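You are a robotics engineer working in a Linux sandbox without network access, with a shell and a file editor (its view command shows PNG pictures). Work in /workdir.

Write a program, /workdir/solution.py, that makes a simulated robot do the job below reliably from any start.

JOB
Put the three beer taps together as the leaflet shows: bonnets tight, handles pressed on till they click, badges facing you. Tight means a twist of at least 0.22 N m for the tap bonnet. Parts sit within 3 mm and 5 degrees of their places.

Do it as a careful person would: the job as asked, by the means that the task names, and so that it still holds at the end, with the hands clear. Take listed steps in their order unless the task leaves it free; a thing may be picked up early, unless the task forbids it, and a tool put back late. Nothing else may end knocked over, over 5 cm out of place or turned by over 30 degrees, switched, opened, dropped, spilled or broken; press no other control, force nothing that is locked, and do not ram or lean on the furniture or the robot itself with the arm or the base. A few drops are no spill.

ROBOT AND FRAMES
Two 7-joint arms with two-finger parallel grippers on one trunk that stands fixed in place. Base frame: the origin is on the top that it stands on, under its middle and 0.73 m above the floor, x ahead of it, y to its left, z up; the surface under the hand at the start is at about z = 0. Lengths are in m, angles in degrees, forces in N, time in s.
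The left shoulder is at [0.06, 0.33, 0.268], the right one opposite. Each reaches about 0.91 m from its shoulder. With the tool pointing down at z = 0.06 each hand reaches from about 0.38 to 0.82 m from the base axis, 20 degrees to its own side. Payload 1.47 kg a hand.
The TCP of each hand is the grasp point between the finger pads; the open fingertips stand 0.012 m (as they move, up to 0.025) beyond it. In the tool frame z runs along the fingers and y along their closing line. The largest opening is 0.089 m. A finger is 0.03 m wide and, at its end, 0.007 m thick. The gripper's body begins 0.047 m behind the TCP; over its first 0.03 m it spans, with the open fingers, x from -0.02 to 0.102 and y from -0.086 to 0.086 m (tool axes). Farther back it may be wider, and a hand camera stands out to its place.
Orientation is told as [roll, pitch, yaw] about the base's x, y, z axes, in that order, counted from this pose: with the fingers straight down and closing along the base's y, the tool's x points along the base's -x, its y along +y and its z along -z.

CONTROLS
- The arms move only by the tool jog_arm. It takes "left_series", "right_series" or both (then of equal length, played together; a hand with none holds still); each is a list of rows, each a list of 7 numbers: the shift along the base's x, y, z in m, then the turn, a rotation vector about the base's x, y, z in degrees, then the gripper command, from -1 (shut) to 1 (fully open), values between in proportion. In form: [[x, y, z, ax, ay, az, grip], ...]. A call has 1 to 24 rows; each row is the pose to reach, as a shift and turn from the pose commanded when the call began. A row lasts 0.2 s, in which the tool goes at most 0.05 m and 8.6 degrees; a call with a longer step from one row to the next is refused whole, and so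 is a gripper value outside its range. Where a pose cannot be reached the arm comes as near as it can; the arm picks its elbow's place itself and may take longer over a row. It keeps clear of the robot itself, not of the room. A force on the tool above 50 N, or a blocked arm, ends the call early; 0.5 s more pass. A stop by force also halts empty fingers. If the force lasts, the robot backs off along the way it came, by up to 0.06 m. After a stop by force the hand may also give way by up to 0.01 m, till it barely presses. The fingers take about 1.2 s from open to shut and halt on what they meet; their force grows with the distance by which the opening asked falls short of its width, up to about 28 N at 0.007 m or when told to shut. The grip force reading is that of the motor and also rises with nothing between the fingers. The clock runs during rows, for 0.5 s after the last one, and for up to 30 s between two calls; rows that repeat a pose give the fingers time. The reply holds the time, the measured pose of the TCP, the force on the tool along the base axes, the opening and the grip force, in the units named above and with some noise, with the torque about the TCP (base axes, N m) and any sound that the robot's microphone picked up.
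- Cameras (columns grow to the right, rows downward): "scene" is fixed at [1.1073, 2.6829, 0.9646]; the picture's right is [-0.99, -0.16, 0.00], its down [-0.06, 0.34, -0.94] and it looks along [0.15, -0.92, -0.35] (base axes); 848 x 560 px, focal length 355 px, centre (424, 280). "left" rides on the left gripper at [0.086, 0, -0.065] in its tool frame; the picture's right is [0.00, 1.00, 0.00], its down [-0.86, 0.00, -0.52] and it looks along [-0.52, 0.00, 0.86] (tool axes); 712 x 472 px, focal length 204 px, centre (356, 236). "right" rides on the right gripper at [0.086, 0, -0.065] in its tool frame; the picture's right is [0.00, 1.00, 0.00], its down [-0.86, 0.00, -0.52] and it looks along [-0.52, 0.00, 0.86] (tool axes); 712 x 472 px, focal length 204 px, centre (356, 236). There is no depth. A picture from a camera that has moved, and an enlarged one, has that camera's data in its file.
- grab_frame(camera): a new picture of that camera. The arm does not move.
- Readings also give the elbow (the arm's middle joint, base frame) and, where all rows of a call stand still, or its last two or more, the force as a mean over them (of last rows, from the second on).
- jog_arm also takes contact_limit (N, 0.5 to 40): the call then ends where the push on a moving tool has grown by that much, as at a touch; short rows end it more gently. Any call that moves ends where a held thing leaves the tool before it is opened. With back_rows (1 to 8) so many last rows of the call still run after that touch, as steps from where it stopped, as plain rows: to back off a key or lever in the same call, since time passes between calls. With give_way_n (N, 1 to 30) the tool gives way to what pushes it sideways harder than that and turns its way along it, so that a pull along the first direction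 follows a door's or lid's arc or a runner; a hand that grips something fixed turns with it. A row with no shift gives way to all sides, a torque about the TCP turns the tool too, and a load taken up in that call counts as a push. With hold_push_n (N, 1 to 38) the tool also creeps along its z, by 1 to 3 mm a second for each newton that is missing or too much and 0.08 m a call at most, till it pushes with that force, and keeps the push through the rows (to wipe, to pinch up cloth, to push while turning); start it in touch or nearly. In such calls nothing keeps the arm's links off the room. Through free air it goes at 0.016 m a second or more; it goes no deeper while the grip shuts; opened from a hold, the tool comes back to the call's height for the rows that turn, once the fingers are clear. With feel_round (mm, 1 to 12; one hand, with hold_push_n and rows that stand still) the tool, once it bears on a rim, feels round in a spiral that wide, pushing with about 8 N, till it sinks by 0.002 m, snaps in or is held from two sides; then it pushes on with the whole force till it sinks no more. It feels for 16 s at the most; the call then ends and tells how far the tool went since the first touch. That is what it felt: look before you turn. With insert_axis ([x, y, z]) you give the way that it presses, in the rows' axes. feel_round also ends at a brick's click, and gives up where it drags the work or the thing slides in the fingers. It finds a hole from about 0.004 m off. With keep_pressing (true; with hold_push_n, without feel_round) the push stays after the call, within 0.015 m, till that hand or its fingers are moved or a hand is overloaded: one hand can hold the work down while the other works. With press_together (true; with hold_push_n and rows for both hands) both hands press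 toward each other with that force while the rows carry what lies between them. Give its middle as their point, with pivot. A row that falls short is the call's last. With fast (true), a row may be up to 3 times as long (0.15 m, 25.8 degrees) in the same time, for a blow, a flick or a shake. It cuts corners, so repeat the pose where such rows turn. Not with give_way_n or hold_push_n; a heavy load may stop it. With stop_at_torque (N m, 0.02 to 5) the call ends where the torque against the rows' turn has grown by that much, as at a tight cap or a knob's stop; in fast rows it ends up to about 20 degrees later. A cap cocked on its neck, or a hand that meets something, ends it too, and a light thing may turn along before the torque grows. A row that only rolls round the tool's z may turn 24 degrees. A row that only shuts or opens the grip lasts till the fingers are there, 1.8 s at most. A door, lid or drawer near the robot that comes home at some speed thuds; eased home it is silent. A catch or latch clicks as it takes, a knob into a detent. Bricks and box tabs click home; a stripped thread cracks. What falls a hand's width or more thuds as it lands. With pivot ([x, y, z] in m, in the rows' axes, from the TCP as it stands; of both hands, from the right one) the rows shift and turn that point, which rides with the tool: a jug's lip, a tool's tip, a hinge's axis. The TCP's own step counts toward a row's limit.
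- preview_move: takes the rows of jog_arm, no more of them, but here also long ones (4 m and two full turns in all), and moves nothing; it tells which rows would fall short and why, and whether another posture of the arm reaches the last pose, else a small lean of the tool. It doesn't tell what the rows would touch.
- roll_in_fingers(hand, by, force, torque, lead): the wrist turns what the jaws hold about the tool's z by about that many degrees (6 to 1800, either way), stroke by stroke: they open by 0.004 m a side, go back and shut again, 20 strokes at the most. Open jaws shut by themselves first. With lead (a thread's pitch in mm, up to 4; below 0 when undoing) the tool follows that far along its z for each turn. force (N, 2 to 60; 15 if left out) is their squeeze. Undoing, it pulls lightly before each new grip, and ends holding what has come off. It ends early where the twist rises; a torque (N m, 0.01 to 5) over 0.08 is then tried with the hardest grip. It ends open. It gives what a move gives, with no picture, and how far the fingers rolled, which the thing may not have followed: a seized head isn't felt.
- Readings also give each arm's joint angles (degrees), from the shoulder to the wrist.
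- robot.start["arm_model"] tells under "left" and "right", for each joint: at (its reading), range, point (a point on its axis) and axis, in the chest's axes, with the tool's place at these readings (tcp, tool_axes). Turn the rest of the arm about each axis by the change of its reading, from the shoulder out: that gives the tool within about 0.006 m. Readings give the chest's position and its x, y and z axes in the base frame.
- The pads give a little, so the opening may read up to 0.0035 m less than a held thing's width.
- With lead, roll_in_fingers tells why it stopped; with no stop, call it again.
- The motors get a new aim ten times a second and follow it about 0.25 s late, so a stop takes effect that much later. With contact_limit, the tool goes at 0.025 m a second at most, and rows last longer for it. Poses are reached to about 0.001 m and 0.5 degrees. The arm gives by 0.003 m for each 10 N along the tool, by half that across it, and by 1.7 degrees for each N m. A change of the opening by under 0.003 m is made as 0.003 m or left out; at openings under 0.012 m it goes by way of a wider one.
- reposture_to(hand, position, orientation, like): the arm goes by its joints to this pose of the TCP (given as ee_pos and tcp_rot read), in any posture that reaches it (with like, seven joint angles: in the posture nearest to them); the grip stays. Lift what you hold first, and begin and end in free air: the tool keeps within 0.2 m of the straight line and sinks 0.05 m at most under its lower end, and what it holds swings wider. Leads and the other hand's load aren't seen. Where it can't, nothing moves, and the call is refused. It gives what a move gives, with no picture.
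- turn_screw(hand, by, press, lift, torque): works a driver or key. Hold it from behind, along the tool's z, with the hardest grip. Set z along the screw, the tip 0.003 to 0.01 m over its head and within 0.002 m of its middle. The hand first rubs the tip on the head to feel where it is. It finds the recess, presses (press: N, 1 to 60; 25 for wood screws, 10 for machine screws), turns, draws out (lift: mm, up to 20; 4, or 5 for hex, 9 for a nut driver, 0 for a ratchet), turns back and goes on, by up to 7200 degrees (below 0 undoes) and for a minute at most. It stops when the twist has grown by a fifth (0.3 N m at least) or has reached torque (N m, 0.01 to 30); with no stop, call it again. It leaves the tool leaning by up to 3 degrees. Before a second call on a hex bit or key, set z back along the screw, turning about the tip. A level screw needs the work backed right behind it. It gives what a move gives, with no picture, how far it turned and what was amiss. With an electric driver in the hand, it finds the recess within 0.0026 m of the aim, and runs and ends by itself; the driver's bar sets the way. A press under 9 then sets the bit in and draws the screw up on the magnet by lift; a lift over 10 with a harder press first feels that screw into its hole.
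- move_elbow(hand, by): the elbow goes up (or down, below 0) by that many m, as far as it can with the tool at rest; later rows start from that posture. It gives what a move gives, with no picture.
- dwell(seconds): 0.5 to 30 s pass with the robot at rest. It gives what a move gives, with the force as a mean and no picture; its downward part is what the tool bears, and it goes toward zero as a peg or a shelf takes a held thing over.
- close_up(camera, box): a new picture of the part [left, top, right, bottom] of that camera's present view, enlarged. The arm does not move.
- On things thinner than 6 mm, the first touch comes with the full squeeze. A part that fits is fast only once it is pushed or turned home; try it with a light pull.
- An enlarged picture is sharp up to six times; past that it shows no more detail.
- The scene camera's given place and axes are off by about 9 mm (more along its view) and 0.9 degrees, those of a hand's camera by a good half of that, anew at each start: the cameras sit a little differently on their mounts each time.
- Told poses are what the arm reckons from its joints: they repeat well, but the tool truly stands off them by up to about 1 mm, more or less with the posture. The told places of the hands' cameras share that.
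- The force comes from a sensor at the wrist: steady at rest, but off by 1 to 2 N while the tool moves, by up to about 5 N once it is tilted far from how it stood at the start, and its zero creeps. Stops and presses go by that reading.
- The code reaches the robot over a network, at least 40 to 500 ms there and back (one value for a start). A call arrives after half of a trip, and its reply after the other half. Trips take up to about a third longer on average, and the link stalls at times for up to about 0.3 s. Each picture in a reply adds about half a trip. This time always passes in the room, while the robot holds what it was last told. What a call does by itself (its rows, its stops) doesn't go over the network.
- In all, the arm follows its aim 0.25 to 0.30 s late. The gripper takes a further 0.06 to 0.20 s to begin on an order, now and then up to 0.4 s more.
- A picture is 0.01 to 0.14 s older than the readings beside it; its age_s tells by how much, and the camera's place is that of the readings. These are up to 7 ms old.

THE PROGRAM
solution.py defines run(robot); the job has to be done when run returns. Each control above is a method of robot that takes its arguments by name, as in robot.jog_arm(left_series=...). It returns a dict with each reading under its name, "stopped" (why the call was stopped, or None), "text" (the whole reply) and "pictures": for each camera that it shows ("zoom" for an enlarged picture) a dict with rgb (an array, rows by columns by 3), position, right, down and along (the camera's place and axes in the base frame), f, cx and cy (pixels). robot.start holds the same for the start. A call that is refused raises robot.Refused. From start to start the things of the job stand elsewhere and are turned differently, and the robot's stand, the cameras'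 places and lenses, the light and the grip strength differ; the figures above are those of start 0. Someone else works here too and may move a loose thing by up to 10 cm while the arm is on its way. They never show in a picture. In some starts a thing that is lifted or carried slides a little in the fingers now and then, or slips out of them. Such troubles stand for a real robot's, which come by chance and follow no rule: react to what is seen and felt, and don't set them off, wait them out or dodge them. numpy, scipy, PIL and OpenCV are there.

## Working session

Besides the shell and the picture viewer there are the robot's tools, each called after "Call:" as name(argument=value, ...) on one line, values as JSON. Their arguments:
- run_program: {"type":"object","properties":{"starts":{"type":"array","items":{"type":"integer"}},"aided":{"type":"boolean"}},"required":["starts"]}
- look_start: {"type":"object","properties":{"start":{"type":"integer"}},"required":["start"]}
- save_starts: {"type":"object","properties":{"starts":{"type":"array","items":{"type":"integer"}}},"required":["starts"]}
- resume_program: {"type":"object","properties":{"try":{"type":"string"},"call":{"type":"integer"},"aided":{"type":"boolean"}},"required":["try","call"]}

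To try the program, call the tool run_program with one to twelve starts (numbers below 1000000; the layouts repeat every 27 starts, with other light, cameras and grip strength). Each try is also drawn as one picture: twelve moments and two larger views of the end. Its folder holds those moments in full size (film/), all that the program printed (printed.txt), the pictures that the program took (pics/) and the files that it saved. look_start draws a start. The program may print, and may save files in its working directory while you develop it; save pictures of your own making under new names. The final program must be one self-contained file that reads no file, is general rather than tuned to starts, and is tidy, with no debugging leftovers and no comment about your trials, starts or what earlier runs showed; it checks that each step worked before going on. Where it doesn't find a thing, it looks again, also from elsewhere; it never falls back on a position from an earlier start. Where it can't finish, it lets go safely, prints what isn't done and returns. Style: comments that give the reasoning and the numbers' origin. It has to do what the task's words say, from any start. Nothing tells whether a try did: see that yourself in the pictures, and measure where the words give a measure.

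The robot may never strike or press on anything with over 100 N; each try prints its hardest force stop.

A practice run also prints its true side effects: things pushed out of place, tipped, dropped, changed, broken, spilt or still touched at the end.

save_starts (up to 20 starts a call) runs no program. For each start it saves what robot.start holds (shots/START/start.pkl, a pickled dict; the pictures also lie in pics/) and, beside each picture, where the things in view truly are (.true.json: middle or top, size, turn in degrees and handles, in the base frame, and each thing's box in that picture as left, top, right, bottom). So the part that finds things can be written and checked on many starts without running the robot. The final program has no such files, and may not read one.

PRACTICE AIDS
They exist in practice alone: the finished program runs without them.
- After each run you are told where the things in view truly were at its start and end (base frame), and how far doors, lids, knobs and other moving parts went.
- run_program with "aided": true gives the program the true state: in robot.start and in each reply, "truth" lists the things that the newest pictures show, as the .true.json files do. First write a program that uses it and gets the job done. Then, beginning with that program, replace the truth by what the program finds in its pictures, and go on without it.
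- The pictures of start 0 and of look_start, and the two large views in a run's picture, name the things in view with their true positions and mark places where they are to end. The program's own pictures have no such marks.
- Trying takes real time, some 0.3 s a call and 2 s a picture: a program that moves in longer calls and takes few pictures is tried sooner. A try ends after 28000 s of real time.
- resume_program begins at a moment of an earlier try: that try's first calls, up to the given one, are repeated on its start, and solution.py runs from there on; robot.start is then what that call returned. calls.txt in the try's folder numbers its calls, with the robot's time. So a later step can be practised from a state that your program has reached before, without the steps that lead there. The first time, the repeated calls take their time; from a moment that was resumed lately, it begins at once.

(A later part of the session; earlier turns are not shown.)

Call:
run_program(starts=[131,162,164,167,171,172,177,180,181,183,184,186])

```text
start 131: the program ran to its end; ended at 1259 s after 881 calls; force stops 0; side effects: none; picture: runs/038_start131/film.png
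truly, at the start (base frame, m): tap piston middle [0.225, 0.241, 0.047], turned 117.0 degrees; red seal middle [0.283, 0.27, 0.013], turned 117.0 degrees; brass collar middle [0.271, 0.841, 0.014], turned 66.0 degrees; teal badge middle [0.384, 0.724, 0.048], turned 97.0 degrees; tap piston middle [0.2, 0.29, 0.047], turned 117.0 degrees; red seal middle [0.258, 0.319, 0.013], turned 117.0 degrees; brass collar middle [0.294, 0.892, 0.014], turned 66.0 degrees; orange badge middle [0.407, 0.545, 0.048], turned 97.0 degrees; tap piston middle [0.175, 0.339, 0.047], turned 117.0 degrees; red seal middle [0.233, 0.368, 0.013], turned 117.0 degrees; brass collar middle [0.316, 0.942, 0.014], turned 66.0 degrees; purple badge middle [0.395, 0.634, 0.048], turned 97.0 degrees; tap bonnet middle [0.341, 0.294, 0.019], turned 117.0 degrees; teal tap handle middle [0.233, 0.918, 0.049], turned 66.0 degrees; tap bonnet middle [0.313, 0.348, 0.019], turned 117.0 degrees; orange tap handle middle [0.256, 0.969, 0.049], turned 66.0 degrees
truly, at the end (base frame, m): tap piston middle [0.26, 0.55, 0.114], turned 160.0 degrees; red seal middle [0.26, 0.55, 0.11], turned 145.0 degrees; brass collar middle [0.26, 0.73, 0.124], turned 73.0 degrees; teal badge middle [0.19, 0.55, 0.14], turned 90.0 degrees; tap piston middle [0.26, 0.64, 0.114], turned 148.0 degrees; red seal middle [0.26, 0.64, 0.11], turned 135.0 degrees; brass collar middle [0.26, 0.64, 0.124], turned 74.0 degrees; orange badge middle [0.19, 0.64, 0.14], turned 90.0 degrees; tap piston middle [0.26, 0.73, 0.114], turned 129.0 degrees; red seal middle [0.26, 0.73, 0.11], turned 119.0 degrees; brass collar middle [0.26, 0.55, 0.124], turned 44.0 degrees; purple badge middle [0.19, 0.731, 0.14], turned 90.0 degrees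; tap bonnet middle [0.26, 0.55, 0.108], turned 131.0 degrees; teal tap handle middle [0.26, 0.55, 0.172], turned 8.0 degrees; tap bonnet middle [0.26, 0.64, 0.108], turned 140.0 degrees; orange tap handle middle [0.26, 0.641, 0.172], turned 8.0 degrees
All three taps are put together.

start 162: the program ran to its end; ended at 1627 s after 1105 calls; force stops 0; side effects: none; picture: runs/038_start162/film.png
truly, at the start (base frame, m): tap piston middle [0.196, 0.294, 0.047], turned 73.0 degrees; red seal middle [0.258, 0.275, 0.013], turned 73.0 degrees; brass collar middle [0.305, 0.822, 0.014], turned 92.0 degrees; teal badge middle [0.411, 0.732, 0.048], turned 84.0 degrees; tap piston middle [0.212, 0.346, 0.047], turned 73.0 degrees; red seal middle [0.274, 0.328, 0.013], turned 73.0 degrees; brass collar middle [0.303, 0.877, 0.014], turned 92.0 degrees; orange badge middle [0.392, 0.553, 0.048], turned 84.0 degrees; tap piston middle [0.228, 0.399, 0.047], turned 73.0 degrees; red seal middle [0.29, 0.38, 0.013], turned 73.0 degrees; brass collar middle [0.301, 0.932, 0.014], turned 92.0 degrees; purple badge middle [0.401, 0.642, 0.048], turned 84.0 degrees; tap bonnet middle [0.316, 0.252, 0.019], turned 73.0 degrees; teal tap handle middle [0.237, 0.875, 0.049], turned 92.0 degrees; tap bonnet middle [0.333, 0.31, 0.019], turned 73.0 degrees; orange tap handle middle [0.235, 0.93, 0.049], turned 92.0 degrees
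truly, at the end (base frame, m): brass collar middle [0.26, 0.731, 0.124], turned 58.0 degrees; teal badge middle [0.19, 0.549, 0.14], turned 90.0 degrees; tap piston middle [0.26, 0.64, 0.113], turned 78.0 degrees; brass collar middle [0.261, 0.64, 0.124], turned 75.0 degrees; orange badge middle [0.19, 0.64, 0.14], turned 90.0 degrees; brass collar middle [0.261, 0.551, 0.124], turned 53.0 degrees; purple badge middle [0.19, 0.729, 0.14], turned 90.0 degrees; tap bonnet middle [0.26, 0.73, 0.107], turned 101.0 degrees; teal tap handle middle [0.262, 0.551, 0.172], turned 35.0 degrees; orange tap handle middle [0.261, 0.641, 0.172], turned 33.0 degrees; purple tap handle middle [0.26, 0.731, 0.172], turned 37.0 degrees; leaflet middle [0.031, 0.681, 0.133], turned 93.0 degrees; handle board middle [0.27, 0.875, 0.009], turned 92.0 degrees; regatta trophy middle [-0.15, 0.842, 0.429], turned 90.0 degrees; teal t-shirt middle [0.295, -0.132, 0.026], its own corners (two of the hem, then the upper outer ends) [[0.35, -0.109, 0.006], [0.325, -0.156, 0.002], [0.286, -0.098, 0.001], [0.297, -0.278, 0.007]], the middle of its top edge [0.256, -0.17, 0.002], 21% lying open; badge rest middle [0.401, 0.642, 0.01], turned 84.0 degrees
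piston of the right tap: the part left the fingers
collar of the middle tap: the part left the fingers
collar of the middle tap: the part left the fingers
collar of the middle tap: the part left the fingers
All three taps are put together.

start 164: the program ran to its end; ended at 1487 s after 904 calls; force stops 0; side effects: none; picture: runs/038_start164/film.png
truly, at the start (base frame, m): tap piston middle [0.211, 0.348, 0.047], turned 70.0 degrees; red seal middle [0.273, 0.326, 0.013], turned 70.0 degrees; teal badge middle [0.426, 0.74, 0.048], turned 88.0 degrees; tap piston middle [0.23, 0.4, 0.047], turned 70.0 degrees; red seal middle [0.291, 0.378, 0.013], turned 70.0 degrees; brass collar middle [0.328, 0.908, 0.014], turned 98.0 degrees; orange badge middle [0.42, 0.56, 0.048], turned 88.0 degrees; tap piston middle [0.248, 0.451, 0.047], turned 70.0 degrees; red seal middle [0.31, 0.429, 0.013], turned 70.0 degrees; brass collar middle [0.32, 0.963, 0.014], turned 98.0 degrees; purple badge middle [0.423, 0.65, 0.048], turned 88.0 degrees; tap bonnet middle [0.329, 0.3, 0.019], turned 70.0 degrees; teal tap handle middle [0.263, 0.899, 0.049], turned 98.0 degrees; tap bonnet middle [0.35, 0.357, 0.019], turned 70.0 degrees; orange tap handle middle [0.255, 0.953, 0.049], turned 98.0 degrees; tap bonnet middle [0.37, 0.414, 0.019], turned 70.0 degrees
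truly, at the end (base frame, m): tap piston middle [0.26, 0.73, 0.114], turned 78.0 degrees; red seal middle [0.26, 0.73, 0.11], turned 87.0 degrees; brass collar middle [0.26, 0.73, 0.124], turned 67.0 degrees; teal badge middle [0.19, 0.55, 0.14], turned 90.0 degrees; tap piston middle [0.26, 0.64, 0.114], turned 48.0 degrees; red seal middle [0.26, 0.64, 0.11], turned 76.0 degrees; brass collar middle [0.26, 0.64, 0.124], turned 69.0 degrees; orange badge middle [0.19, 0.64, 0.14], turned 90.0 degrees; tap piston middle [0.261, 0.55, 0.113], turned 52.0 degrees; red seal middle [0.26, 0.55, 0.11], turned 64.0 degrees; brass collar middle [0.261, 0.55, 0.124], turned 46.0 degrees; purple badge middle [0.19, 0.73, 0.14], turned 90.0 degrees; tap bonnet middle [0.26, 0.73, 0.107], turned 99.0 degrees; teal tap handle middle [0.262, 0.55, 0.172], turned 43.0 degrees; tap bonnet middle [0.26, 0.55, 0.107], turned 137.0 degrees; orange tap handle middle [0.26, 0.64, 0.172], turned 41.0 degrees
bonnet of the left tap: the bonnet is no longer where it was
All three taps are put together.

start 167: the program ran to its end; ended at 1449 s after 875 calls; force stops 0; side effects: none; picture: runs/038_start167/film.png
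truly, at the start (base frame, m): tap piston middle [0.17, 0.344, 0.047], turned 63.0 degrees; red seal middle [0.228, 0.315, 0.013], turned 63.0 degrees; brass collar middle [0.358, 0.867, 0.014], turned 100.0 degrees; teal badge middle [0.356, 0.753, 0.048], turned 90.0 degrees; tap piston middle [0.194, 0.393, 0.047], turned 63.0 degrees; red seal middle [0.252, 0.364, 0.013], turned 63.0 degrees; brass collar middle [0.349, 0.921, 0.014], turned 100.0 degrees; orange badge middle [0.355, 0.573, 0.048], turned 90.0 degrees; tap piston middle [0.219, 0.442, 0.047], turned 63.0 degrees; red seal middle [0.277, 0.413, 0.013], turned 63.0 degrees; brass collar middle [0.339, 0.975, 0.014], turned 100.0 degrees; purple badge middle [0.356, 0.663, 0.048], turned 90.0 degrees; tap bonnet middle [0.281, 0.282, 0.019], turned 63.0 degrees; teal tap handle middle [0.284, 0.91, 0.049], turned 100.0 degrees; tap bonnet middle [0.308, 0.336, 0.019], turned 63.0 degrees; orange tap handle middle [0.274, 0.964, 0.049], turned 100.0 degrees
truly, at the end (base frame, m): tap piston middle [0.26, 0.73, 0.114], turned 72.0 degrees; red seal middle [0.26, 0.73, 0.11], turned 83.0 degrees; brass collar middle [0.26, 0.73, 0.124], turned 70.0 degrees; teal badge middle [0.19, 0.551, 0.14], turned 90.0 degrees; tap piston middle [0.26, 0.641, 0.114], turned 52.0 degrees; red seal middle [0.26, 0.641, 0.11], turned 68.0 degrees; brass collar middle [0.26, 0.641, 0.124], turned 66.0 degrees; orange badge middle [0.191, 0.641, 0.14], turned 90.0 degrees; tap piston middle [0.26, 0.551, 0.114], turned 43.0 degrees; red seal middle [0.26, 0.55, 0.11], turned 57.0 degrees; brass collar middle [0.26, 0.551, 0.124], turned 47.0 degrees; purple badge middle [0.19, 0.73, 0.14], turned 90.0 degrees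; tap bonnet middle [0.26, 0.73, 0.108], turned 93.0 degrees; teal tap handle middle [0.261, 0.552, 0.172], turned 31.0 degrees; tap bonnet middle [0.26, 0.64, 0.107], turned 46.0 degrees; orange tap handle middle [0.261, 0.641, 0.172], turned 44.0 degrees
All three taps are put together.

start 171: the program ran to its end; ended at 1389 s after 875 calls; force stops 0; side effects: none; picture: runs/038_start171/film.png
truly, at the start (base frame, m): tap piston middle [0.187, 0.347, 0.047], turned 62.0 degrees; red seal middle [0.245, 0.317, 0.013], turned 62.0 degrees; brass collar middle [0.282, 0.848, 0.014], turned 72.0 degrees; teal badge middle [0.398, 0.762, 0.048], turned 90.0 degrees; tap piston middle [0.212, 0.396, 0.047], turned 62.0 degrees; red seal middle [0.27, 0.366, 0.013], turned 62.0 degrees; brass collar middle [0.299, 0.9, 0.014], turned 72.0 degrees; orange badge middle [0.399, 0.582, 0.048], turned 90.0 degrees; tap piston middle [0.238, 0.445, 0.047], turned 62.0 degrees; red seal middle [0.295, 0.415, 0.013], turned 62.0 degrees; brass collar middle [0.316, 0.952, 0.014], turned 72.0 degrees; purple badge middle [0.399, 0.672, 0.048], turned 90.0 degrees; tap bonnet middle [0.297, 0.284, 0.019], turned 62.0 degrees; teal tap handle middle [0.236, 0.921, 0.049], turned 72.0 degrees; tap bonnet middle [0.325, 0.337, 0.019], turned 62.0 degrees; orange tap handle middle [0.254, 0.973, 0.049], turned 72.0 degrees
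truly, at the end (base frame, m): tap piston middle [0.26, 0.731, 0.114], turned 70.0 degrees; red seal middle [0.261, 0.731, 0.11], turned 80.0 degrees; brass collar middle [0.261, 0.73, 0.124], turned 65.0 degrees; teal badge middle [0.19, 0.55, 0.14], turned 90.0 degrees; tap piston middle [0.26, 0.64, 0.114], turned 54.0 degrees; red seal middle [0.261, 0.64, 0.11], turned 67.0 degrees; brass collar middle [0.26, 0.64, 0.124], turned 65.0 degrees; orange badge middle [0.19, 0.64, 0.14], turned 90.0 degrees; tap piston middle [0.26, 0.55, 0.114], turned 45.0 degrees; red seal middle [0.26, 0.55, 0.11], turned 56.0 degrees; brass collar middle [0.261, 0.55, 0.124], turned 48.0 degrees; purple badge middle [0.19, 0.73, 0.14], turned 90.0 degrees; tap bonnet middle [0.26, 0.73, 0.108], turned 93.0 degrees; teal tap handle middle [0.261, 0.549, 0.172], turned 13.0 degrees; tap bonnet middle [0.26, 0.64, 0.108], turned 53.0 degrees; orange tap handle middle [0.26, 0.64, 0.172], turned 13.0 degrees
All three taps are put together.

start 172: the program ran to its end; ended at 1272 s after 883 calls; force stops 0; side effects: none; picture: runs/038_start172/film.png
truly, at the start (base frame, m): tap piston middle [0.279, 0.3, 0.047], turned 86.0 degrees; red seal middle [0.344, 0.295, 0.013], turned 86.0 degrees; brass collar middle [0.261, 0.852, 0.014], turned 73.0 degrees; teal badge middle [0.355, 0.675, 0.048], turned 102.0 degrees; tap piston middle [0.283, 0.355, 0.047], turned 86.0 degrees; red seal middle [0.348, 0.35, 0.013], turned 86.0 degrees; brass collar middle [0.277, 0.904, 0.014], turned 73.0 degrees; orange badge middle [0.392, 0.498, 0.048], turned 102.0 degrees; tap piston middle [0.287, 0.409, 0.047], turned 86.0 degrees; red seal middle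 [0.352, 0.405, 0.013], turned 86.0 degrees; brass collar middle [0.293, 0.957, 0.014], turned 73.0 degrees; purple badge middle [0.373, 0.587, 0.048], turned 102.0 degrees; tap bonnet middle [0.405, 0.285, 0.019], turned 86.0 degrees; teal tap handle middle [0.214, 0.924, 0.049], turned 73.0 degrees; tap bonnet middle [0.41, 0.345, 0.019], turned 86.0 degrees; orange tap handle middle [0.23, 0.976, 0.049], turned 73.0 degrees
truly, at the end (base frame, m): tap piston middle [0.26, 0.73, 0.114], turned 108.0 degrees; red seal middle [0.261, 0.731, 0.11], turned 107.0 degrees; brass collar middle [0.261, 0.73, 0.124], turned 64.0 degrees; teal badge middle [0.19, 0.55, 0.14], turned 90.0 degrees; tap piston middle [0.261, 0.64, 0.114], turned 96.0 degrees; red seal middle [0.26, 0.64, 0.11], turned 97.0 degrees; brass collar middle [0.261, 0.641, 0.124], turned 64.0 degrees; orange badge middle [0.19, 0.64, 0.14], turned 90.0 degrees; tap piston middle [0.261, 0.55, 0.114], turned 81.0 degrees; red seal middle [0.261, 0.55, 0.11], turned 86.0 degrees; brass collar middle [0.261, 0.55, 0.124], turned 48.0 degrees; purple badge middle [0.19, 0.73, 0.14], turned 90.0 degrees; teal tap handle middle [0.262, 0.549, 0.172], turned 13.0 degrees; tap bonnet middle [0.26, 0.64, 0.108], turned 132.0 degrees; orange tap handle middle [0.261, 0.64, 0.172], turned 13.0 degrees; tap bonnet middle [0.26, 0.55, 0.107], turned 138.0 degrees
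All three taps are put together.

start 177: the program ran to its end; ended at 1316 s after 890 calls; force stops 0; side effects: none; picture: runs/038_start177/film.png
truly, at the start (base frame, m): tap piston middle [0.171, 0.327, 0.047], turned 87.0 degrees; red seal middle [0.236, 0.323, 0.013], turned 87.0 degrees; brass collar middle [0.277, 0.859, 0.014], turned 100.0 degrees; teal badge middle [0.373, 0.805, 0.048], turned 94.0 degrees; tap piston middle [0.174, 0.382, 0.047], turned 87.0 degrees; red seal middle [0.239, 0.378, 0.013], turned 87.0 degrees; brass collar middle [0.267, 0.913, 0.014], turned 100.0 degrees; orange badge middle [0.387, 0.625, 0.048], turned 94.0 degrees; tap piston middle [0.177, 0.437, 0.047], turned 87.0 degrees; red seal middle [0.242, 0.433, 0.013], turned 87.0 degrees; brass collar middle [0.257, 0.967, 0.014], turned 100.0 degrees; purple badge middle [0.38, 0.715, 0.048], turned 94.0 degrees; tap bonnet middle [0.297, 0.315, 0.019], turned 87.0 degrees; teal tap handle middle [0.202, 0.901, 0.049], turned 100.0 degrees; tap bonnet middle [0.301, 0.375, 0.019], turned 87.0 degrees; orange tap handle middle [0.192, 0.955, 0.049], turned 100.0 degrees
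truly, at the end (base frame, m): tap piston middle [0.261, 0.73, 0.114], turned 104.0 degrees; red seal middle [0.261, 0.731, 0.11], turned 103.0 degrees; brass collar middle [0.261, 0.731, 0.124], turned 63.0 degrees; teal badge middle [0.19, 0.55, 0.14], turned 90.0 degrees; tap piston middle [0.26, 0.64, 0.114], turned 76.0 degrees; red seal middle [0.26, 0.64, 0.11], turned 86.0 degrees; brass collar middle [0.26, 0.64, 0.124], turned 74.0 degrees; orange badge middle [0.19, 0.641, 0.14], turned 90.0 degrees; tap piston middle [0.26, 0.55, 0.113], turned 58.0 degrees; red seal middle [0.26, 0.549, 0.11], turned 86.0 degrees; brass collar middle [0.26, 0.55, 0.124], turned 43.0 degrees; purple badge middle [0.19, 0.731, 0.14], turned 90.0 degrees; tap bonnet middle [0.26, 0.73, 0.107], turned 102.0 degrees; teal tap handle middle [0.26, 0.55, 0.172], turned 39.0 degrees; tap bonnet middle [0.26, 0.64, 0.107], turned 147.0 degrees; orange tap handle middle [0.261, 0.641, 0.172], turned 37.0 degrees
All three taps are put together.

start 180: the program ran to its end; ended at 1953 s after 1277 calls; force stops 0; side effects: none; picture: runs/038_start180/film.png
truly, at the start (base frame, m): tap piston middle [0.177, 0.317, 0.047], turned 73.0 degrees; red seal middle [0.239, 0.298, 0.013], turned 73.0 degrees; teal badge middle [0.385, 0.705, 0.048], turned 89.0 degrees; tap piston middle [0.193, 0.369, 0.047], turned 73.0 degrees; red seal middle [0.255, 0.35, 0.013], turned 73.0 degrees; brass collar middle [0.367, 0.88, 0.014], turned 94.0 degrees; orange badge middle [0.381, 0.525, 0.048], turned 89.0 degrees; tap piston middle [0.21, 0.422, 0.047], turned 73.0 degrees; red seal middle [0.272, 0.403, 0.013], turned 73.0 degrees; brass collar middle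 [0.363, 0.935, 0.014], turned 94.0 degrees; purple badge middle [0.383, 0.615, 0.048], turned 89.0 degrees; tap bonnet middle [0.297, 0.274, 0.019], turned 73.0 degrees; teal tap handle middle [0.301, 0.876, 0.049], turned 94.0 degrees; tap bonnet middle [0.315, 0.332, 0.019], turned 73.0 degrees; orange tap handle middle [0.297, 0.931, 0.049], turned 94.0 degrees; tap bonnet middle [0.333, 0.39, 0.019], turned 73.0 degrees
truly, at the end (base frame, m): tap piston middle [0.26, 0.73, 0.114], turned 94.0 degrees; red seal middle [0.261, 0.731, 0.11], turned 98.0 degrees; brass collar middle [0.261, 0.73, 0.124], turned 67.0 degrees; teal badge middle [0.19, 0.549, 0.14], turned 90.0 degrees; tap piston middle [0.26, 0.64, 0.114], turned 76.0 degrees; red seal middle [0.26, 0.64, 0.11], turned 80.0 degrees; brass collar middle [0.26, 0.64, 0.124], turned 64.0 degrees; orange badge middle [0.19, 0.64, 0.14], turned 90.0 degrees; brass collar middle [0.261, 0.55, 0.124], turned 45.0 degrees; purple badge middle [0.19, 0.73, 0.14], turned 90.0 degrees; teal tap handle middle [0.261, 0.551, 0.172], turned 42.0 degrees; orange tap handle middle [0.26, 0.64, 0.172], turned 40.0 degrees; purple tap handle middle [0.261, 0.731, 0.172], turned 46.0 degrees; leaflet middle [0.06, 0.682, 0.133], turned 90.0 degrees; teal t-shirt middle [0.295, -0.132, 0.026], its own corners (two of the hem, then the upper outer ends) [[0.35, -0.109, 0.006], [0.325, -0.156, 0.002], [0.286, -0.098, 0.001], [0.297, -0.278, 0.007]], the middle of its top edge [0.256, -0.17, 0.002], 21% lying open; regatta trophy middle [-0.15, 0.842, 0.429], turned 90.0 degrees
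bonnet of the middle tap: the part left the fingers
All three taps are put together.

start 181: the program ran to its end; ended at 1200 s after 904 calls; force stops 0; side effects: none; picture: runs/038_start181/film.png
truly, at the start (base frame, m): tap piston middle [0.213, 0.31, 0.047], turned 87.0 degrees; red seal middle [0.277, 0.306, 0.013], turned 87.0 degrees; brass collar middle [0.333, 0.825, 0.014], turned 86.0 degrees; teal badge middle [0.373, 0.718, 0.048], turned 97.0 degrees; tap piston middle [0.216, 0.365, 0.047], turned 87.0 degrees; red seal middle [0.281, 0.361, 0.013], turned 87.0 degrees; brass collar middle [0.336, 0.88, 0.014], turned 86.0 degrees; orange badge middle [0.395, 0.539, 0.048], turned 97.0 degrees; tap piston middle [0.219, 0.419, 0.047], turned 87.0 degrees; red seal middle [0.284, 0.416, 0.013], turned 87.0 degrees; brass collar middle [0.34, 0.935, 0.014], turned 86.0 degrees; purple badge middle [0.384, 0.629, 0.048], turned 97.0 degrees; tap bonnet middle [0.339, 0.297, 0.019], turned 87.0 degrees; teal tap handle middle [0.27, 0.885, 0.049], turned 86.0 degrees; tap bonnet middle [0.343, 0.357, 0.019], turned 87.0 degrees; orange tap handle middle [0.274, 0.94, 0.049], turned 86.0 degrees
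truly, at the end (base frame, m): tap piston middle [0.26, 0.731, 0.114], turned 110.0 degrees; red seal middle [0.26, 0.731, 0.11], turned 106.0 degrees; brass collar middle [0.26, 0.731, 0.124], turned 73.0 degrees; teal badge middle [0.19, 0.551, 0.14], turned 90.0 degrees; tap piston middle [0.26, 0.64, 0.114], turned 89.0 degrees; red seal middle [0.26, 0.64, 0.11], turned 102.0 degrees; brass collar middle [0.26, 0.64, 0.124], turned 68.0 degrees; orange badge middle [0.19, 0.641, 0.14], turned 90.0 degrees; tap piston middle [0.261, 0.55, 0.113], turned 75.0 degrees; red seal middle [0.261, 0.55, 0.11], turned 80.0 degrees; brass collar middle [0.261, 0.55, 0.124], turned 49.0 degrees; purple badge middle [0.19, 0.731, 0.14], turned 90.0 degrees; tap bonnet middle [0.26, 0.73, 0.107], turned 103.0 degrees; teal tap handle middle [0.262, 0.551, 0.172], turned 32.0 degrees; tap bonnet middle [0.26, 0.64, 0.108], turned 142.0 degrees; orange tap handle middle [0.26, 0.64, 0.172], turned 31.0 degrees
bonnet of the middle tap: the part left the fingers
All three taps are put together.

start 183: the program ran to its end; ended at 1136 s after 855 calls; force stops 0; side effects: none; picture: runs/038_start183/film.png
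truly, at the start (base frame, m): tap piston middle [0.254, 0.278, 0.047], turned 101.0 degrees; red seal middle [0.318, 0.29, 0.013], turned 101.0 degrees; brass collar middle [0.337, 0.866, 0.014], turned 93.0 degrees; teal badge middle [0.413, 0.748, 0.048], turned 89.0 degrees; tap piston middle [0.244, 0.332, 0.047], turned 101.0 degrees; red seal middle [0.308, 0.344, 0.013], turned 101.0 degrees; brass collar middle [0.334, 0.921, 0.014], turned 93.0 degrees; orange badge middle [0.409, 0.568, 0.048], turned 89.0 degrees; tap piston middle [0.234, 0.386, 0.047], turned 101.0 degrees; red seal middle [0.297, 0.398, 0.013], turned 101.0 degrees; brass collar middle [0.332, 0.976, 0.014], turned 93.0 degrees; purple badge middle [0.411, 0.658, 0.048], turned 89.0 degrees; tap bonnet middle [0.38, 0.296, 0.019], turned 101.0 degrees; teal tap handle middle [0.268, 0.918, 0.049], turned 93.0 degrees; tap bonnet middle [0.369, 0.355, 0.019], turned 101.0 degrees; orange tap handle middle [0.266, 0.973, 0.049], turned 93.0 degrees
truly, at the end (base frame, m): tap piston middle [0.26, 0.55, 0.114], turned 131.0 degrees; red seal middle [0.261, 0.551, 0.11], turned 125.0 degrees; brass collar middle [0.26, 0.731, 0.124], turned 75.0 degrees; teal badge middle [0.19, 0.551, 0.14], turned 90.0 degrees; tap piston middle [0.26, 0.64, 0.114], turned 115.0 degrees; red seal middle [0.26, 0.641, 0.11], turned 112.0 degrees; brass collar middle [0.26, 0.64, 0.124], turned 73.0 degrees; orange badge middle [0.19, 0.641, 0.14], turned 90.0 degrees; tap piston middle [0.26, 0.73, 0.114], turned 99.0 degrees; red seal middle [0.26, 0.731, 0.11], turned 100.0 degrees; brass collar middle [0.261, 0.55, 0.124], turned 56.0 degrees; purple badge middle [0.19, 0.731, 0.14], turned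 90.0 degrees; tap bonnet middle [0.26, 0.55, 0.108], turned 142.0 degrees; teal tap handle middle [0.26, 0.551, 0.172], turned 38.0 degrees; tap bonnet middle [0.26, 0.64, 0.108], turned 145.0 degrees; orange tap handle middle [0.26, 0.641, 0.172], turned 35.0 degrees
All three taps are put together.

start 184: the program ran to its end; ended at 1237 s after 871 calls; force stops 0; side effects: none; picture: runs/038_start184/film.png
truly, at the start (base frame, m): tap piston middle [0.236, 0.283, 0.047], turned 104.0 degrees; red seal middle [0.299, 0.298, 0.013], turned 104.0 degrees; brass collar middle [0.351, 0.826, 0.014], turned 88.0 degrees; teal badge middle [0.354, 0.713, 0.048], turned 106.0 degrees; tap piston middle [0.223, 0.337, 0.047], turned 104.0 degrees; red seal middle [0.286, 0.352, 0.013], turned 104.0 degrees; brass collar middle [0.352, 0.881, 0.014], turned 88.0 degrees; orange badge middle [0.405, 0.54, 0.048], turned 106.0 degrees; tap piston middle [0.21, 0.39, 0.047], turned 104.0 degrees; red seal middle [0.273, 0.405, 0.013], turned 104.0 degrees; brass collar middle [0.354, 0.936, 0.014], turned 88.0 degrees; purple badge middle [0.379, 0.627, 0.048], turned 106.0 degrees; tap bonnet middle [0.361, 0.308, 0.019], turned 104.0 degrees; teal tap handle middle [0.286, 0.883, 0.049], turned 88.0 degrees; tap bonnet middle [0.347, 0.366, 0.019], turned 104.0 degrees; orange tap handle middle [0.288, 0.938, 0.049], turned 88.0 degrees
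truly, at the end (base frame, m): tap piston middle [0.26, 0.55, 0.114], turned 133.0 degrees; red seal middle [0.261, 0.55, 0.11], turned 126.0 degrees; brass collar middle [0.26, 0.73, 0.124], turned 74.0 degrees; teal badge middle [0.19, 0.55, 0.14], turned 90.0 degrees; tap piston middle [0.26, 0.64, 0.114], turned 116.0 degrees; red seal middle [0.26, 0.64, 0.11], turned 113.0 degrees; brass collar middle [0.26, 0.64, 0.124], turned 72.0 degrees; orange badge middle [0.191, 0.64, 0.14], turned 90.0 degrees; tap piston middle [0.26, 0.73, 0.114], turned 81.0 degrees; red seal middle [0.26, 0.73, 0.11], turned 100.0 degrees; brass collar middle [0.261, 0.55, 0.124], turned 54.0 degrees; purple badge middle [0.19, 0.73, 0.14], turned 90.0 degrees; tap bonnet middle [0.26, 0.55, 0.107], turned 140.0 degrees; teal tap handle middle [0.261, 0.55, 0.172], turned 36.0 degrees; tap bonnet middle [0.26, 0.64, 0.108], turned 145.0 degrees; orange tap handle middle [0.26, 0.64, 0.172], turned 34.0 degrees
All three taps are put together.

start 186: the program ran to its end; ended at 1303 s after 857 calls; force stops 0; side effects: none; picture: runs/038_start186/film.png
truly, at the start (base frame, m): tap piston middle [0.245, 0.323, 0.047], turned 71.0 degrees; red seal middle [0.306, 0.301, 0.013], turned 71.0 degrees; brass collar middle [0.342, 0.856, 0.014], turned 94.0 degrees; teal badge middle [0.411, 0.744, 0.048], turned 71.0 degrees; tap piston middle [0.263, 0.375, 0.047], turned 71.0 degrees; red seal middle [0.325, 0.353, 0.013], turned 71.0 degrees; brass collar middle [0.338, 0.911, 0.014], turned 94.0 degrees; orange badge middle [0.351, 0.574, 0.048], turned 71.0 degrees; tap piston middle [0.281, 0.427, 0.047], turned 71.0 degrees; red seal middle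 [0.343, 0.405, 0.013], turned 71.0 degrees; purple badge middle [0.381, 0.659, 0.048], turned 71.0 degrees; tap bonnet middle [0.363, 0.276, 0.019], turned 71.0 degrees; teal tap handle middle [0.272, 0.905, 0.049], turned 94.0 degrees; tap bonnet middle [0.383, 0.333, 0.019], turned 71.0 degrees; orange tap handle middle [0.268, 0.96, 0.049], turned 94.0 degrees; tap bonnet middle [0.403, 0.39, 0.019], turned 71.0 degrees
truly, at the end (base frame, m): tap piston middle [0.26, 0.729, 0.114], turned 89.0 degrees; red seal middle [0.26, 0.73, 0.11], turned 92.0 degrees; brass collar middle [0.26, 0.73, 0.124], turned 62.0 degrees; teal badge middle [0.19, 0.55, 0.14], turned 90.0 degrees; tap piston middle [0.26, 0.64, 0.114], turned 74.0 degrees; red seal middle [0.261, 0.641, 0.11], turned 80.0 degrees; brass collar middle [0.261, 0.64, 0.124], turned 75.0 degrees; orange badge middle [0.19, 0.64, 0.14], turned 90.0 degrees; tap piston middle [0.26, 0.55, 0.113], turned 63.0 degrees; red seal middle [0.26, 0.55, 0.11], turned 72.0 degrees; brass collar middle [0.26, 0.55, 0.124], turned 44.0 degrees; purple badge middle [0.19, 0.73, 0.14], turned 90.0 degrees; tap bonnet middle [0.26, 0.73, 0.107], turned 99.0 degrees; teal tap handle middle [0.261, 0.55, 0.172], turned 40.0 degrees; tap bonnet middle [0.26, 0.64, 0.107], turned 84.0 degrees; orange tap handle middle [0.261, 0.64, 0.172], turned 37.0 degrees
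All three taps are put together.
```

```bash
cd /workdir; cmp solution.py dev/solution_038.py && cmp solution.py runs/038_start186/solution.py && echo same; cat /tmp/stems.py; time python3 /tmp/verify2.py 038 131 162 164 167 171 172 177 180 181 183 184 186
```

```text
same
import sys,glob,os,json
import numpy as np
from PIL import Image, ImageDraw
sys.path.insert(0,'/workdir'); sys.dont_write_bytecode=True
from solution import *
def load(f):
    d=json.load(open(f[:-4]+'.json')); d['rgb']=np.array(Image.open(f).convert('RGB')); return Shot(d,Pose(np.zeros(3)))
num=lambda f:int(os.path.basename(f).split('_')[0])
zs=sorted(glob.glob(f'runs/{sys.argv[1]}/pics/*_zoom.png'),key=num)
rows=[]
for y in (.55,.64,.73):
    hits=[]
    for f in zs:
        sh=load(f); aim=np.array([.26,y,.133])
        if norm(sh.pixels(aim)-sh.size/2)<90 and abs(sh.camera.place[1]-y)>.05 and 5000<sh.scale(aim)<6800: hits.append(f)
    rows.append(hits)
n=max(map(len,rows)); W,H=300,199
M=Image.new('RGB',(W*n,H*3))
for r,hits in enumerate(rows):
    for c,f in enumerate(hits):
        im=Image.open(f).convert('RGB').resize((W,H)); ImageDraw.Draw(im).text((3,3),f'tap {r} pic {num(f)}',fill='yellow'); M.paste(im,(c*W,r*H))
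M.save('/tmp/stems.png'); print(M.size)
131 teal [259.9 549.9 174.4] 0.73 (pic 745) | orange [259.8 641.3 174.3] 0.53 (pic 781) | purple [259.7 730.  173.8] 0.69 (pic 814)
162 teal [262.1 550.3 171.9] 0.56 (pic 969) | orange [261.2 640.5 172.2] 0.75 (pic 998) | purple [260.4 730.9 172. ] 0.66 (pic 1032)
164 teal [262.6 549.6 170.4] 0.54 (pic 774) | orange [260.7 639.2 171.1] 0.74 (pic 812) | purple [261.  729.6 171.1] 0.75 (pic 848)
167 teal [261.4 552.5 171.1] 0.59 (pic 742) | orange [261.  641.6 172.2] 0.68 (pic 776) | purple [260.  730.8 172.1] 0.64 (pic 812)
171 teal [261.2 548.3 171.4] 0.50 (pic 737) | orange [260.3 639.7 172.1] 0.70 (pic 770) | purple [261.2 730.3 172.2] 0.67 (pic 802)
172 teal [261.8 547.6 171.2] 0.42 (pic 745) | orange [261.4 638.8 172.2] 0.70 (pic 778) | purple [260.8 729.1 171.6] 0.79 (pic 811)
177 teal [259.6 549.9 172.1] 0.71 (pic 764) | orange [260.4 640.9 172.7] 0.67 (pic 802) | purple [261.6 731.3 172.2] 0.70 (pic 835)
180 teal [260.6 551.5 171.4] 0.62 (pic 1147) | orange [260.4 640.4 171.6] 0.70 (pic 1180) | purple [261.2 730.8 172.1] 0.76 (pic 1212)
181 teal [261.8 550.6 171.7] 0.50 (pic 778) | orange [260.3 639.6 173.1] 0.84 (pic 809) | purple [260.5 730.9 172.7] 0.75 (pic 840)
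183 teal [259.8 550.7 172.5] 0.80 (pic 725) | orange [260.2 641.5 173. ] 0.73 (pic 760) | purple [259.7 730.6 173. ] 0.75 (pic 796)
184 teal [260.3 550.1 172.7] 0.81 (pic 732) | orange [260.  640.6 173.3] 0.86 (pic 767) | purple [260.  730.8 173.3] 0.82 (pic 802)
186 teal [261.4 549.3 172.6] 0.56 (pic 719) | orange [261.9 639.6 172.3] 0.52 (pic 752) | purple [260.3 728.8 171.8] 0.70 (pic 789)
real	1m1.873s
user	1m31.570s
sys	0m1.973s
```

```bash
cd /workdir; head -5 runs/038_start180/calls.txt | cut -c1-250; grep -c . runs/038_start180/calls.txt; grep -n "roll_in\|stop_at_torque" runs/038_start180/calls.txt | cut -c1-220 | head -20; ls runs/038_start180/film; sed -n '/def screw/,/def inspect/p' solution.py
```

```text
1 2.2 s jog_arm
2 2.3 s grab_frame
3 5.4 s jog_arm
4 5.5 s grab_frame
5 8.7 s jog_arm
1277
00_0s.png
01_78s.png
02_129s.png
03_184s.png
04_286s.png
05_441s.png
06_684s.png
07_911s.png
08_1136s.png
09_1328s.png
10_1632s.png
11_1953s.png
    def screw(self, tap, undo=0):
        """Screw a bonnet tight, in strokes of the wrist; the open fingers are round it already.

        With undo it is first backed off by that many strokes, to start its thread afresh.
        """
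        hand, fit = self.hand, FITS['bonnet']
        # Joint 7 is then as far from its one end at a stroke's start as from the other at its end.
        start = Stance(tap.rim + 0.022 * UP, outward(tap.rim) + 80)
        end = Stance(start.place, start.yaw - 170)
        turned, snug = 0, False
        # The thread takes three turns, or seven strokes.
        for stroke in range(-undo, 14):
            hand.go(end if stroke < 0 else start)
            hand.tare()
            rest = hand.twist
            hand.grip(0)
            if abs(hand.width - fit.width) > 0.003:
                hand.grip(fit.opening)
                return False
            if stroke < 0:
                hand.jog(end.path_to(start.shifted(0.001 * UP), 1, 15))
            elif snug:
                # In small steps from a fresh grip, since the twist now rises 0.04 N m a degree.
                while hand.twist - rest < TIGHT and hand.stance.yaw > start.yaw - 40:
                    hand.jog([Stance(start.place, hand.stance.yaw - 2)])
                snug = hand.twist - rest >= TIGHT
                if snug:
                    hand.ease_off()
                    hand.grip(fit.opening)
                    return True
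            else:
                # A light push till the thread has taken; then the hand just follows its pitch.
                if turned < 300:
                    hand.press(start.place[2] - 0.006, 5)
                else:
                    hand.jog([start.shifted(-0.0012 * UP)])
                # A stop takes 0.25 s to act, so the last turn is made slowly.
                rows = hand.stance.path_to(Stance(hand.stance.place, end.yaw), 1,
                                           23 if turned < 800 else 9)
                snug = bool(hand.jog(rows, stop_at_torque=0.18))
                turned += start.yaw - hand.stance.yaw
            hand.ease_off()
            hand.grip(fit.opening)
        return False

    def inspect(self, tap, part):
```

View /tmp/handles.png

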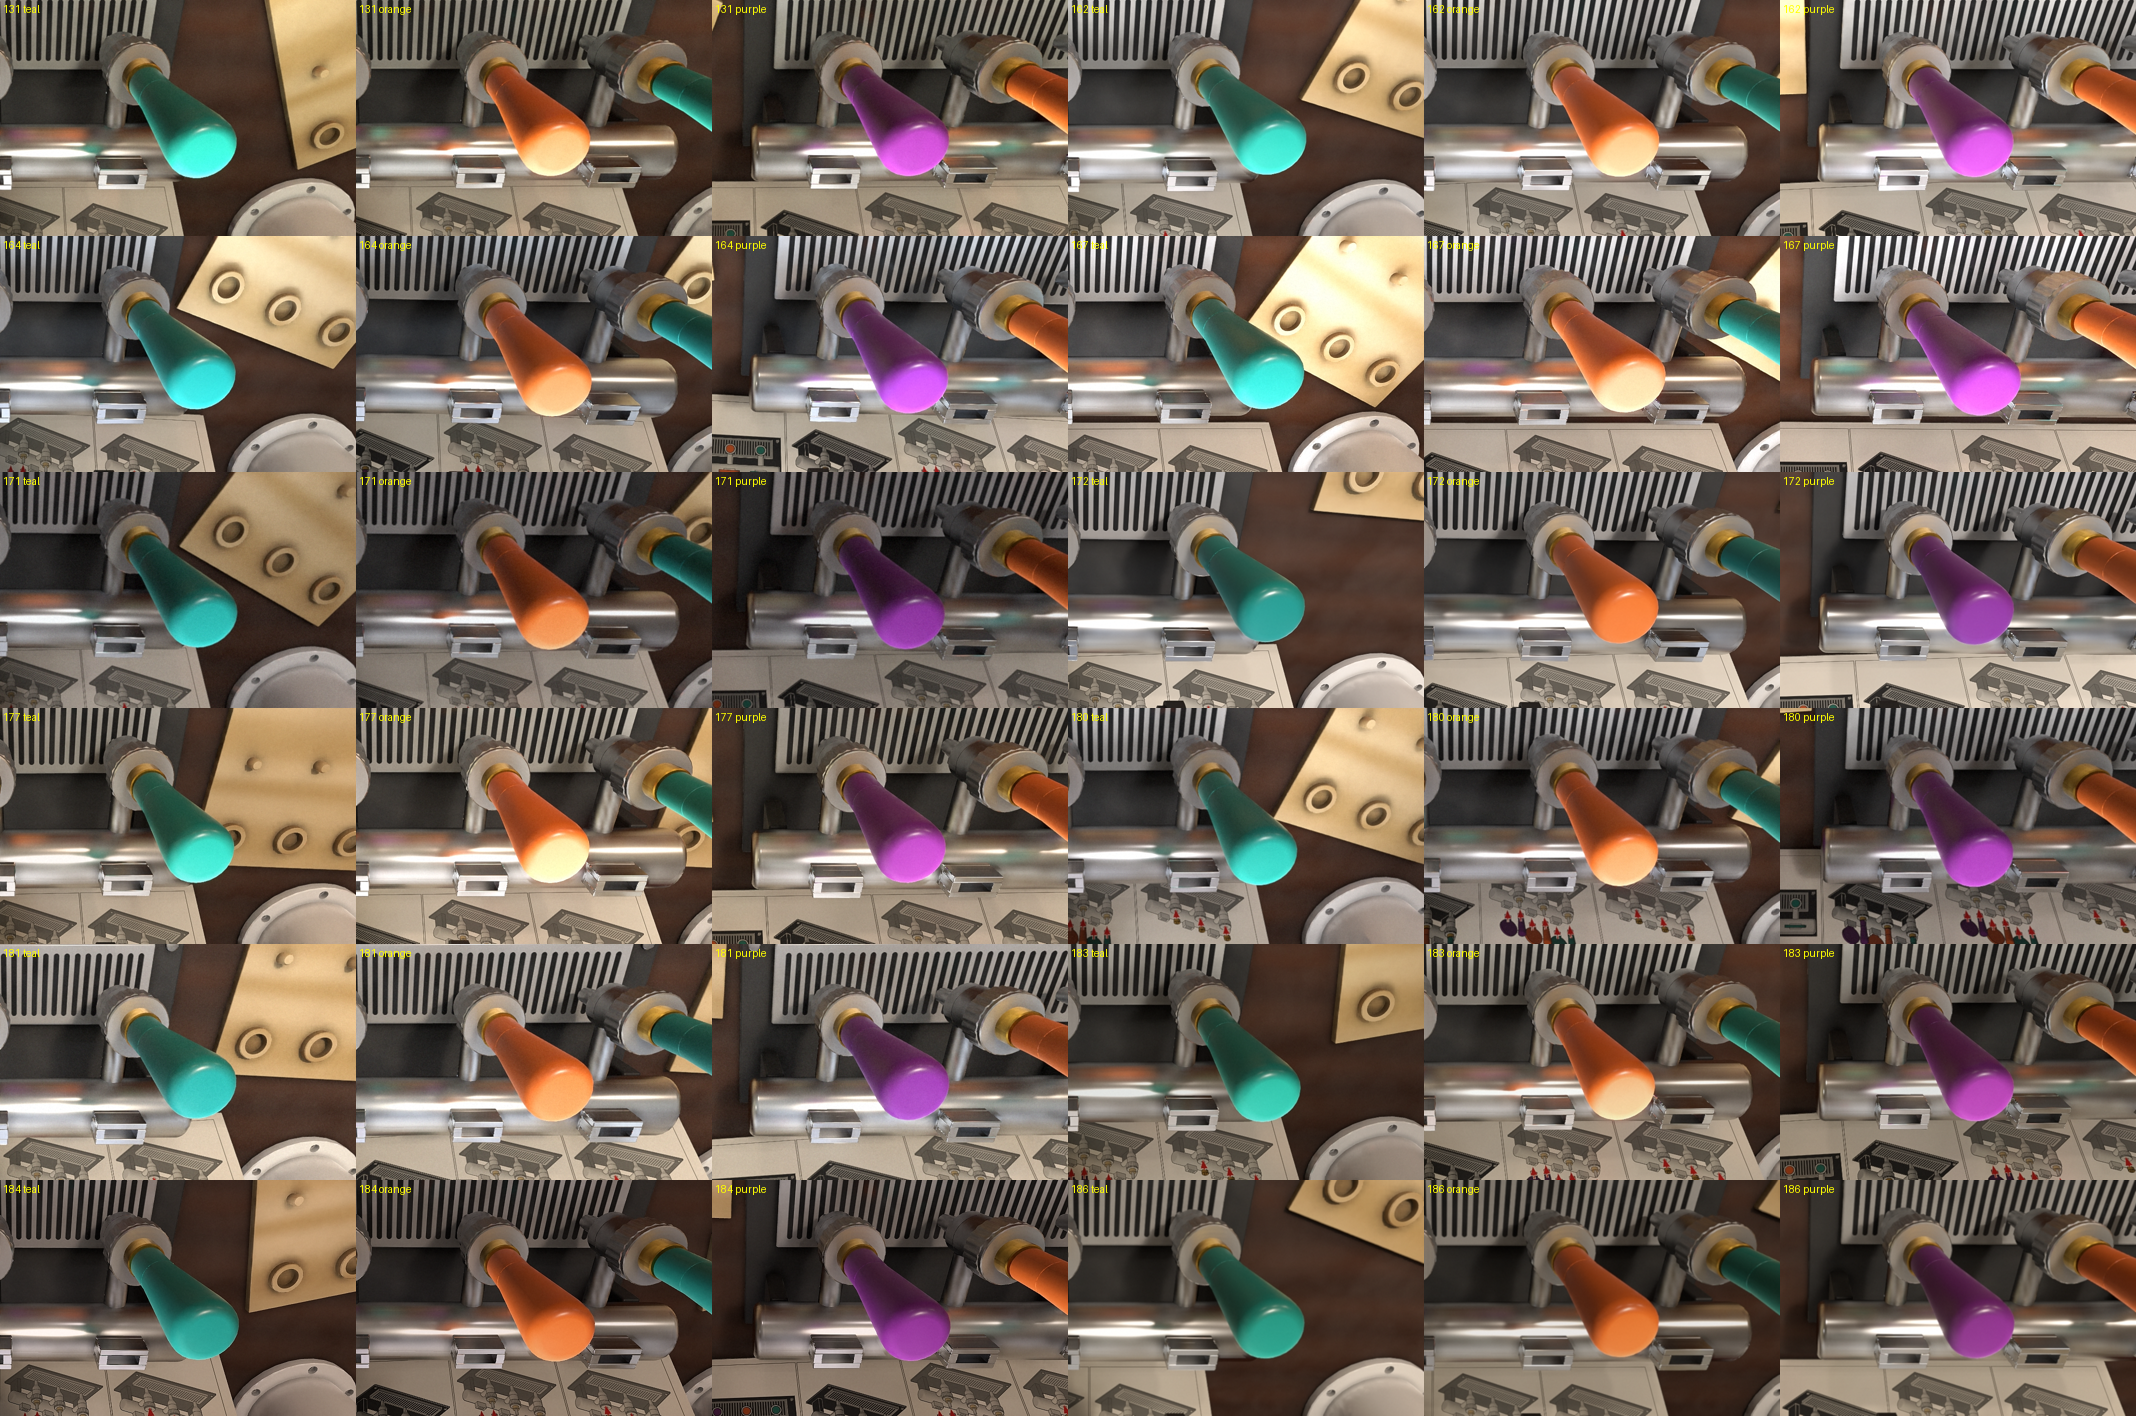

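```bash
cd /workdir; for s in 162 180; do python3 /tmp/stems.py 038_start$s; cp /tmp/stems.png /tmp/stems_$s.png; done; python3 - <<'E'
from PIL import Image
a,b=[Image.open(f'/tmp/stems_{s}.png') for s in (162,180)]
M=Image.new('RGB',(max(a.width,b.width),a.height+b.height+10)); M.paste(a,(0,0)); M.paste(b,(0,a.height+10)); M.save('/tmp/stems.png'); print(M.size)
E
```

```text
(1200, 597)
(1200, 597)
(1200, 1204)
```

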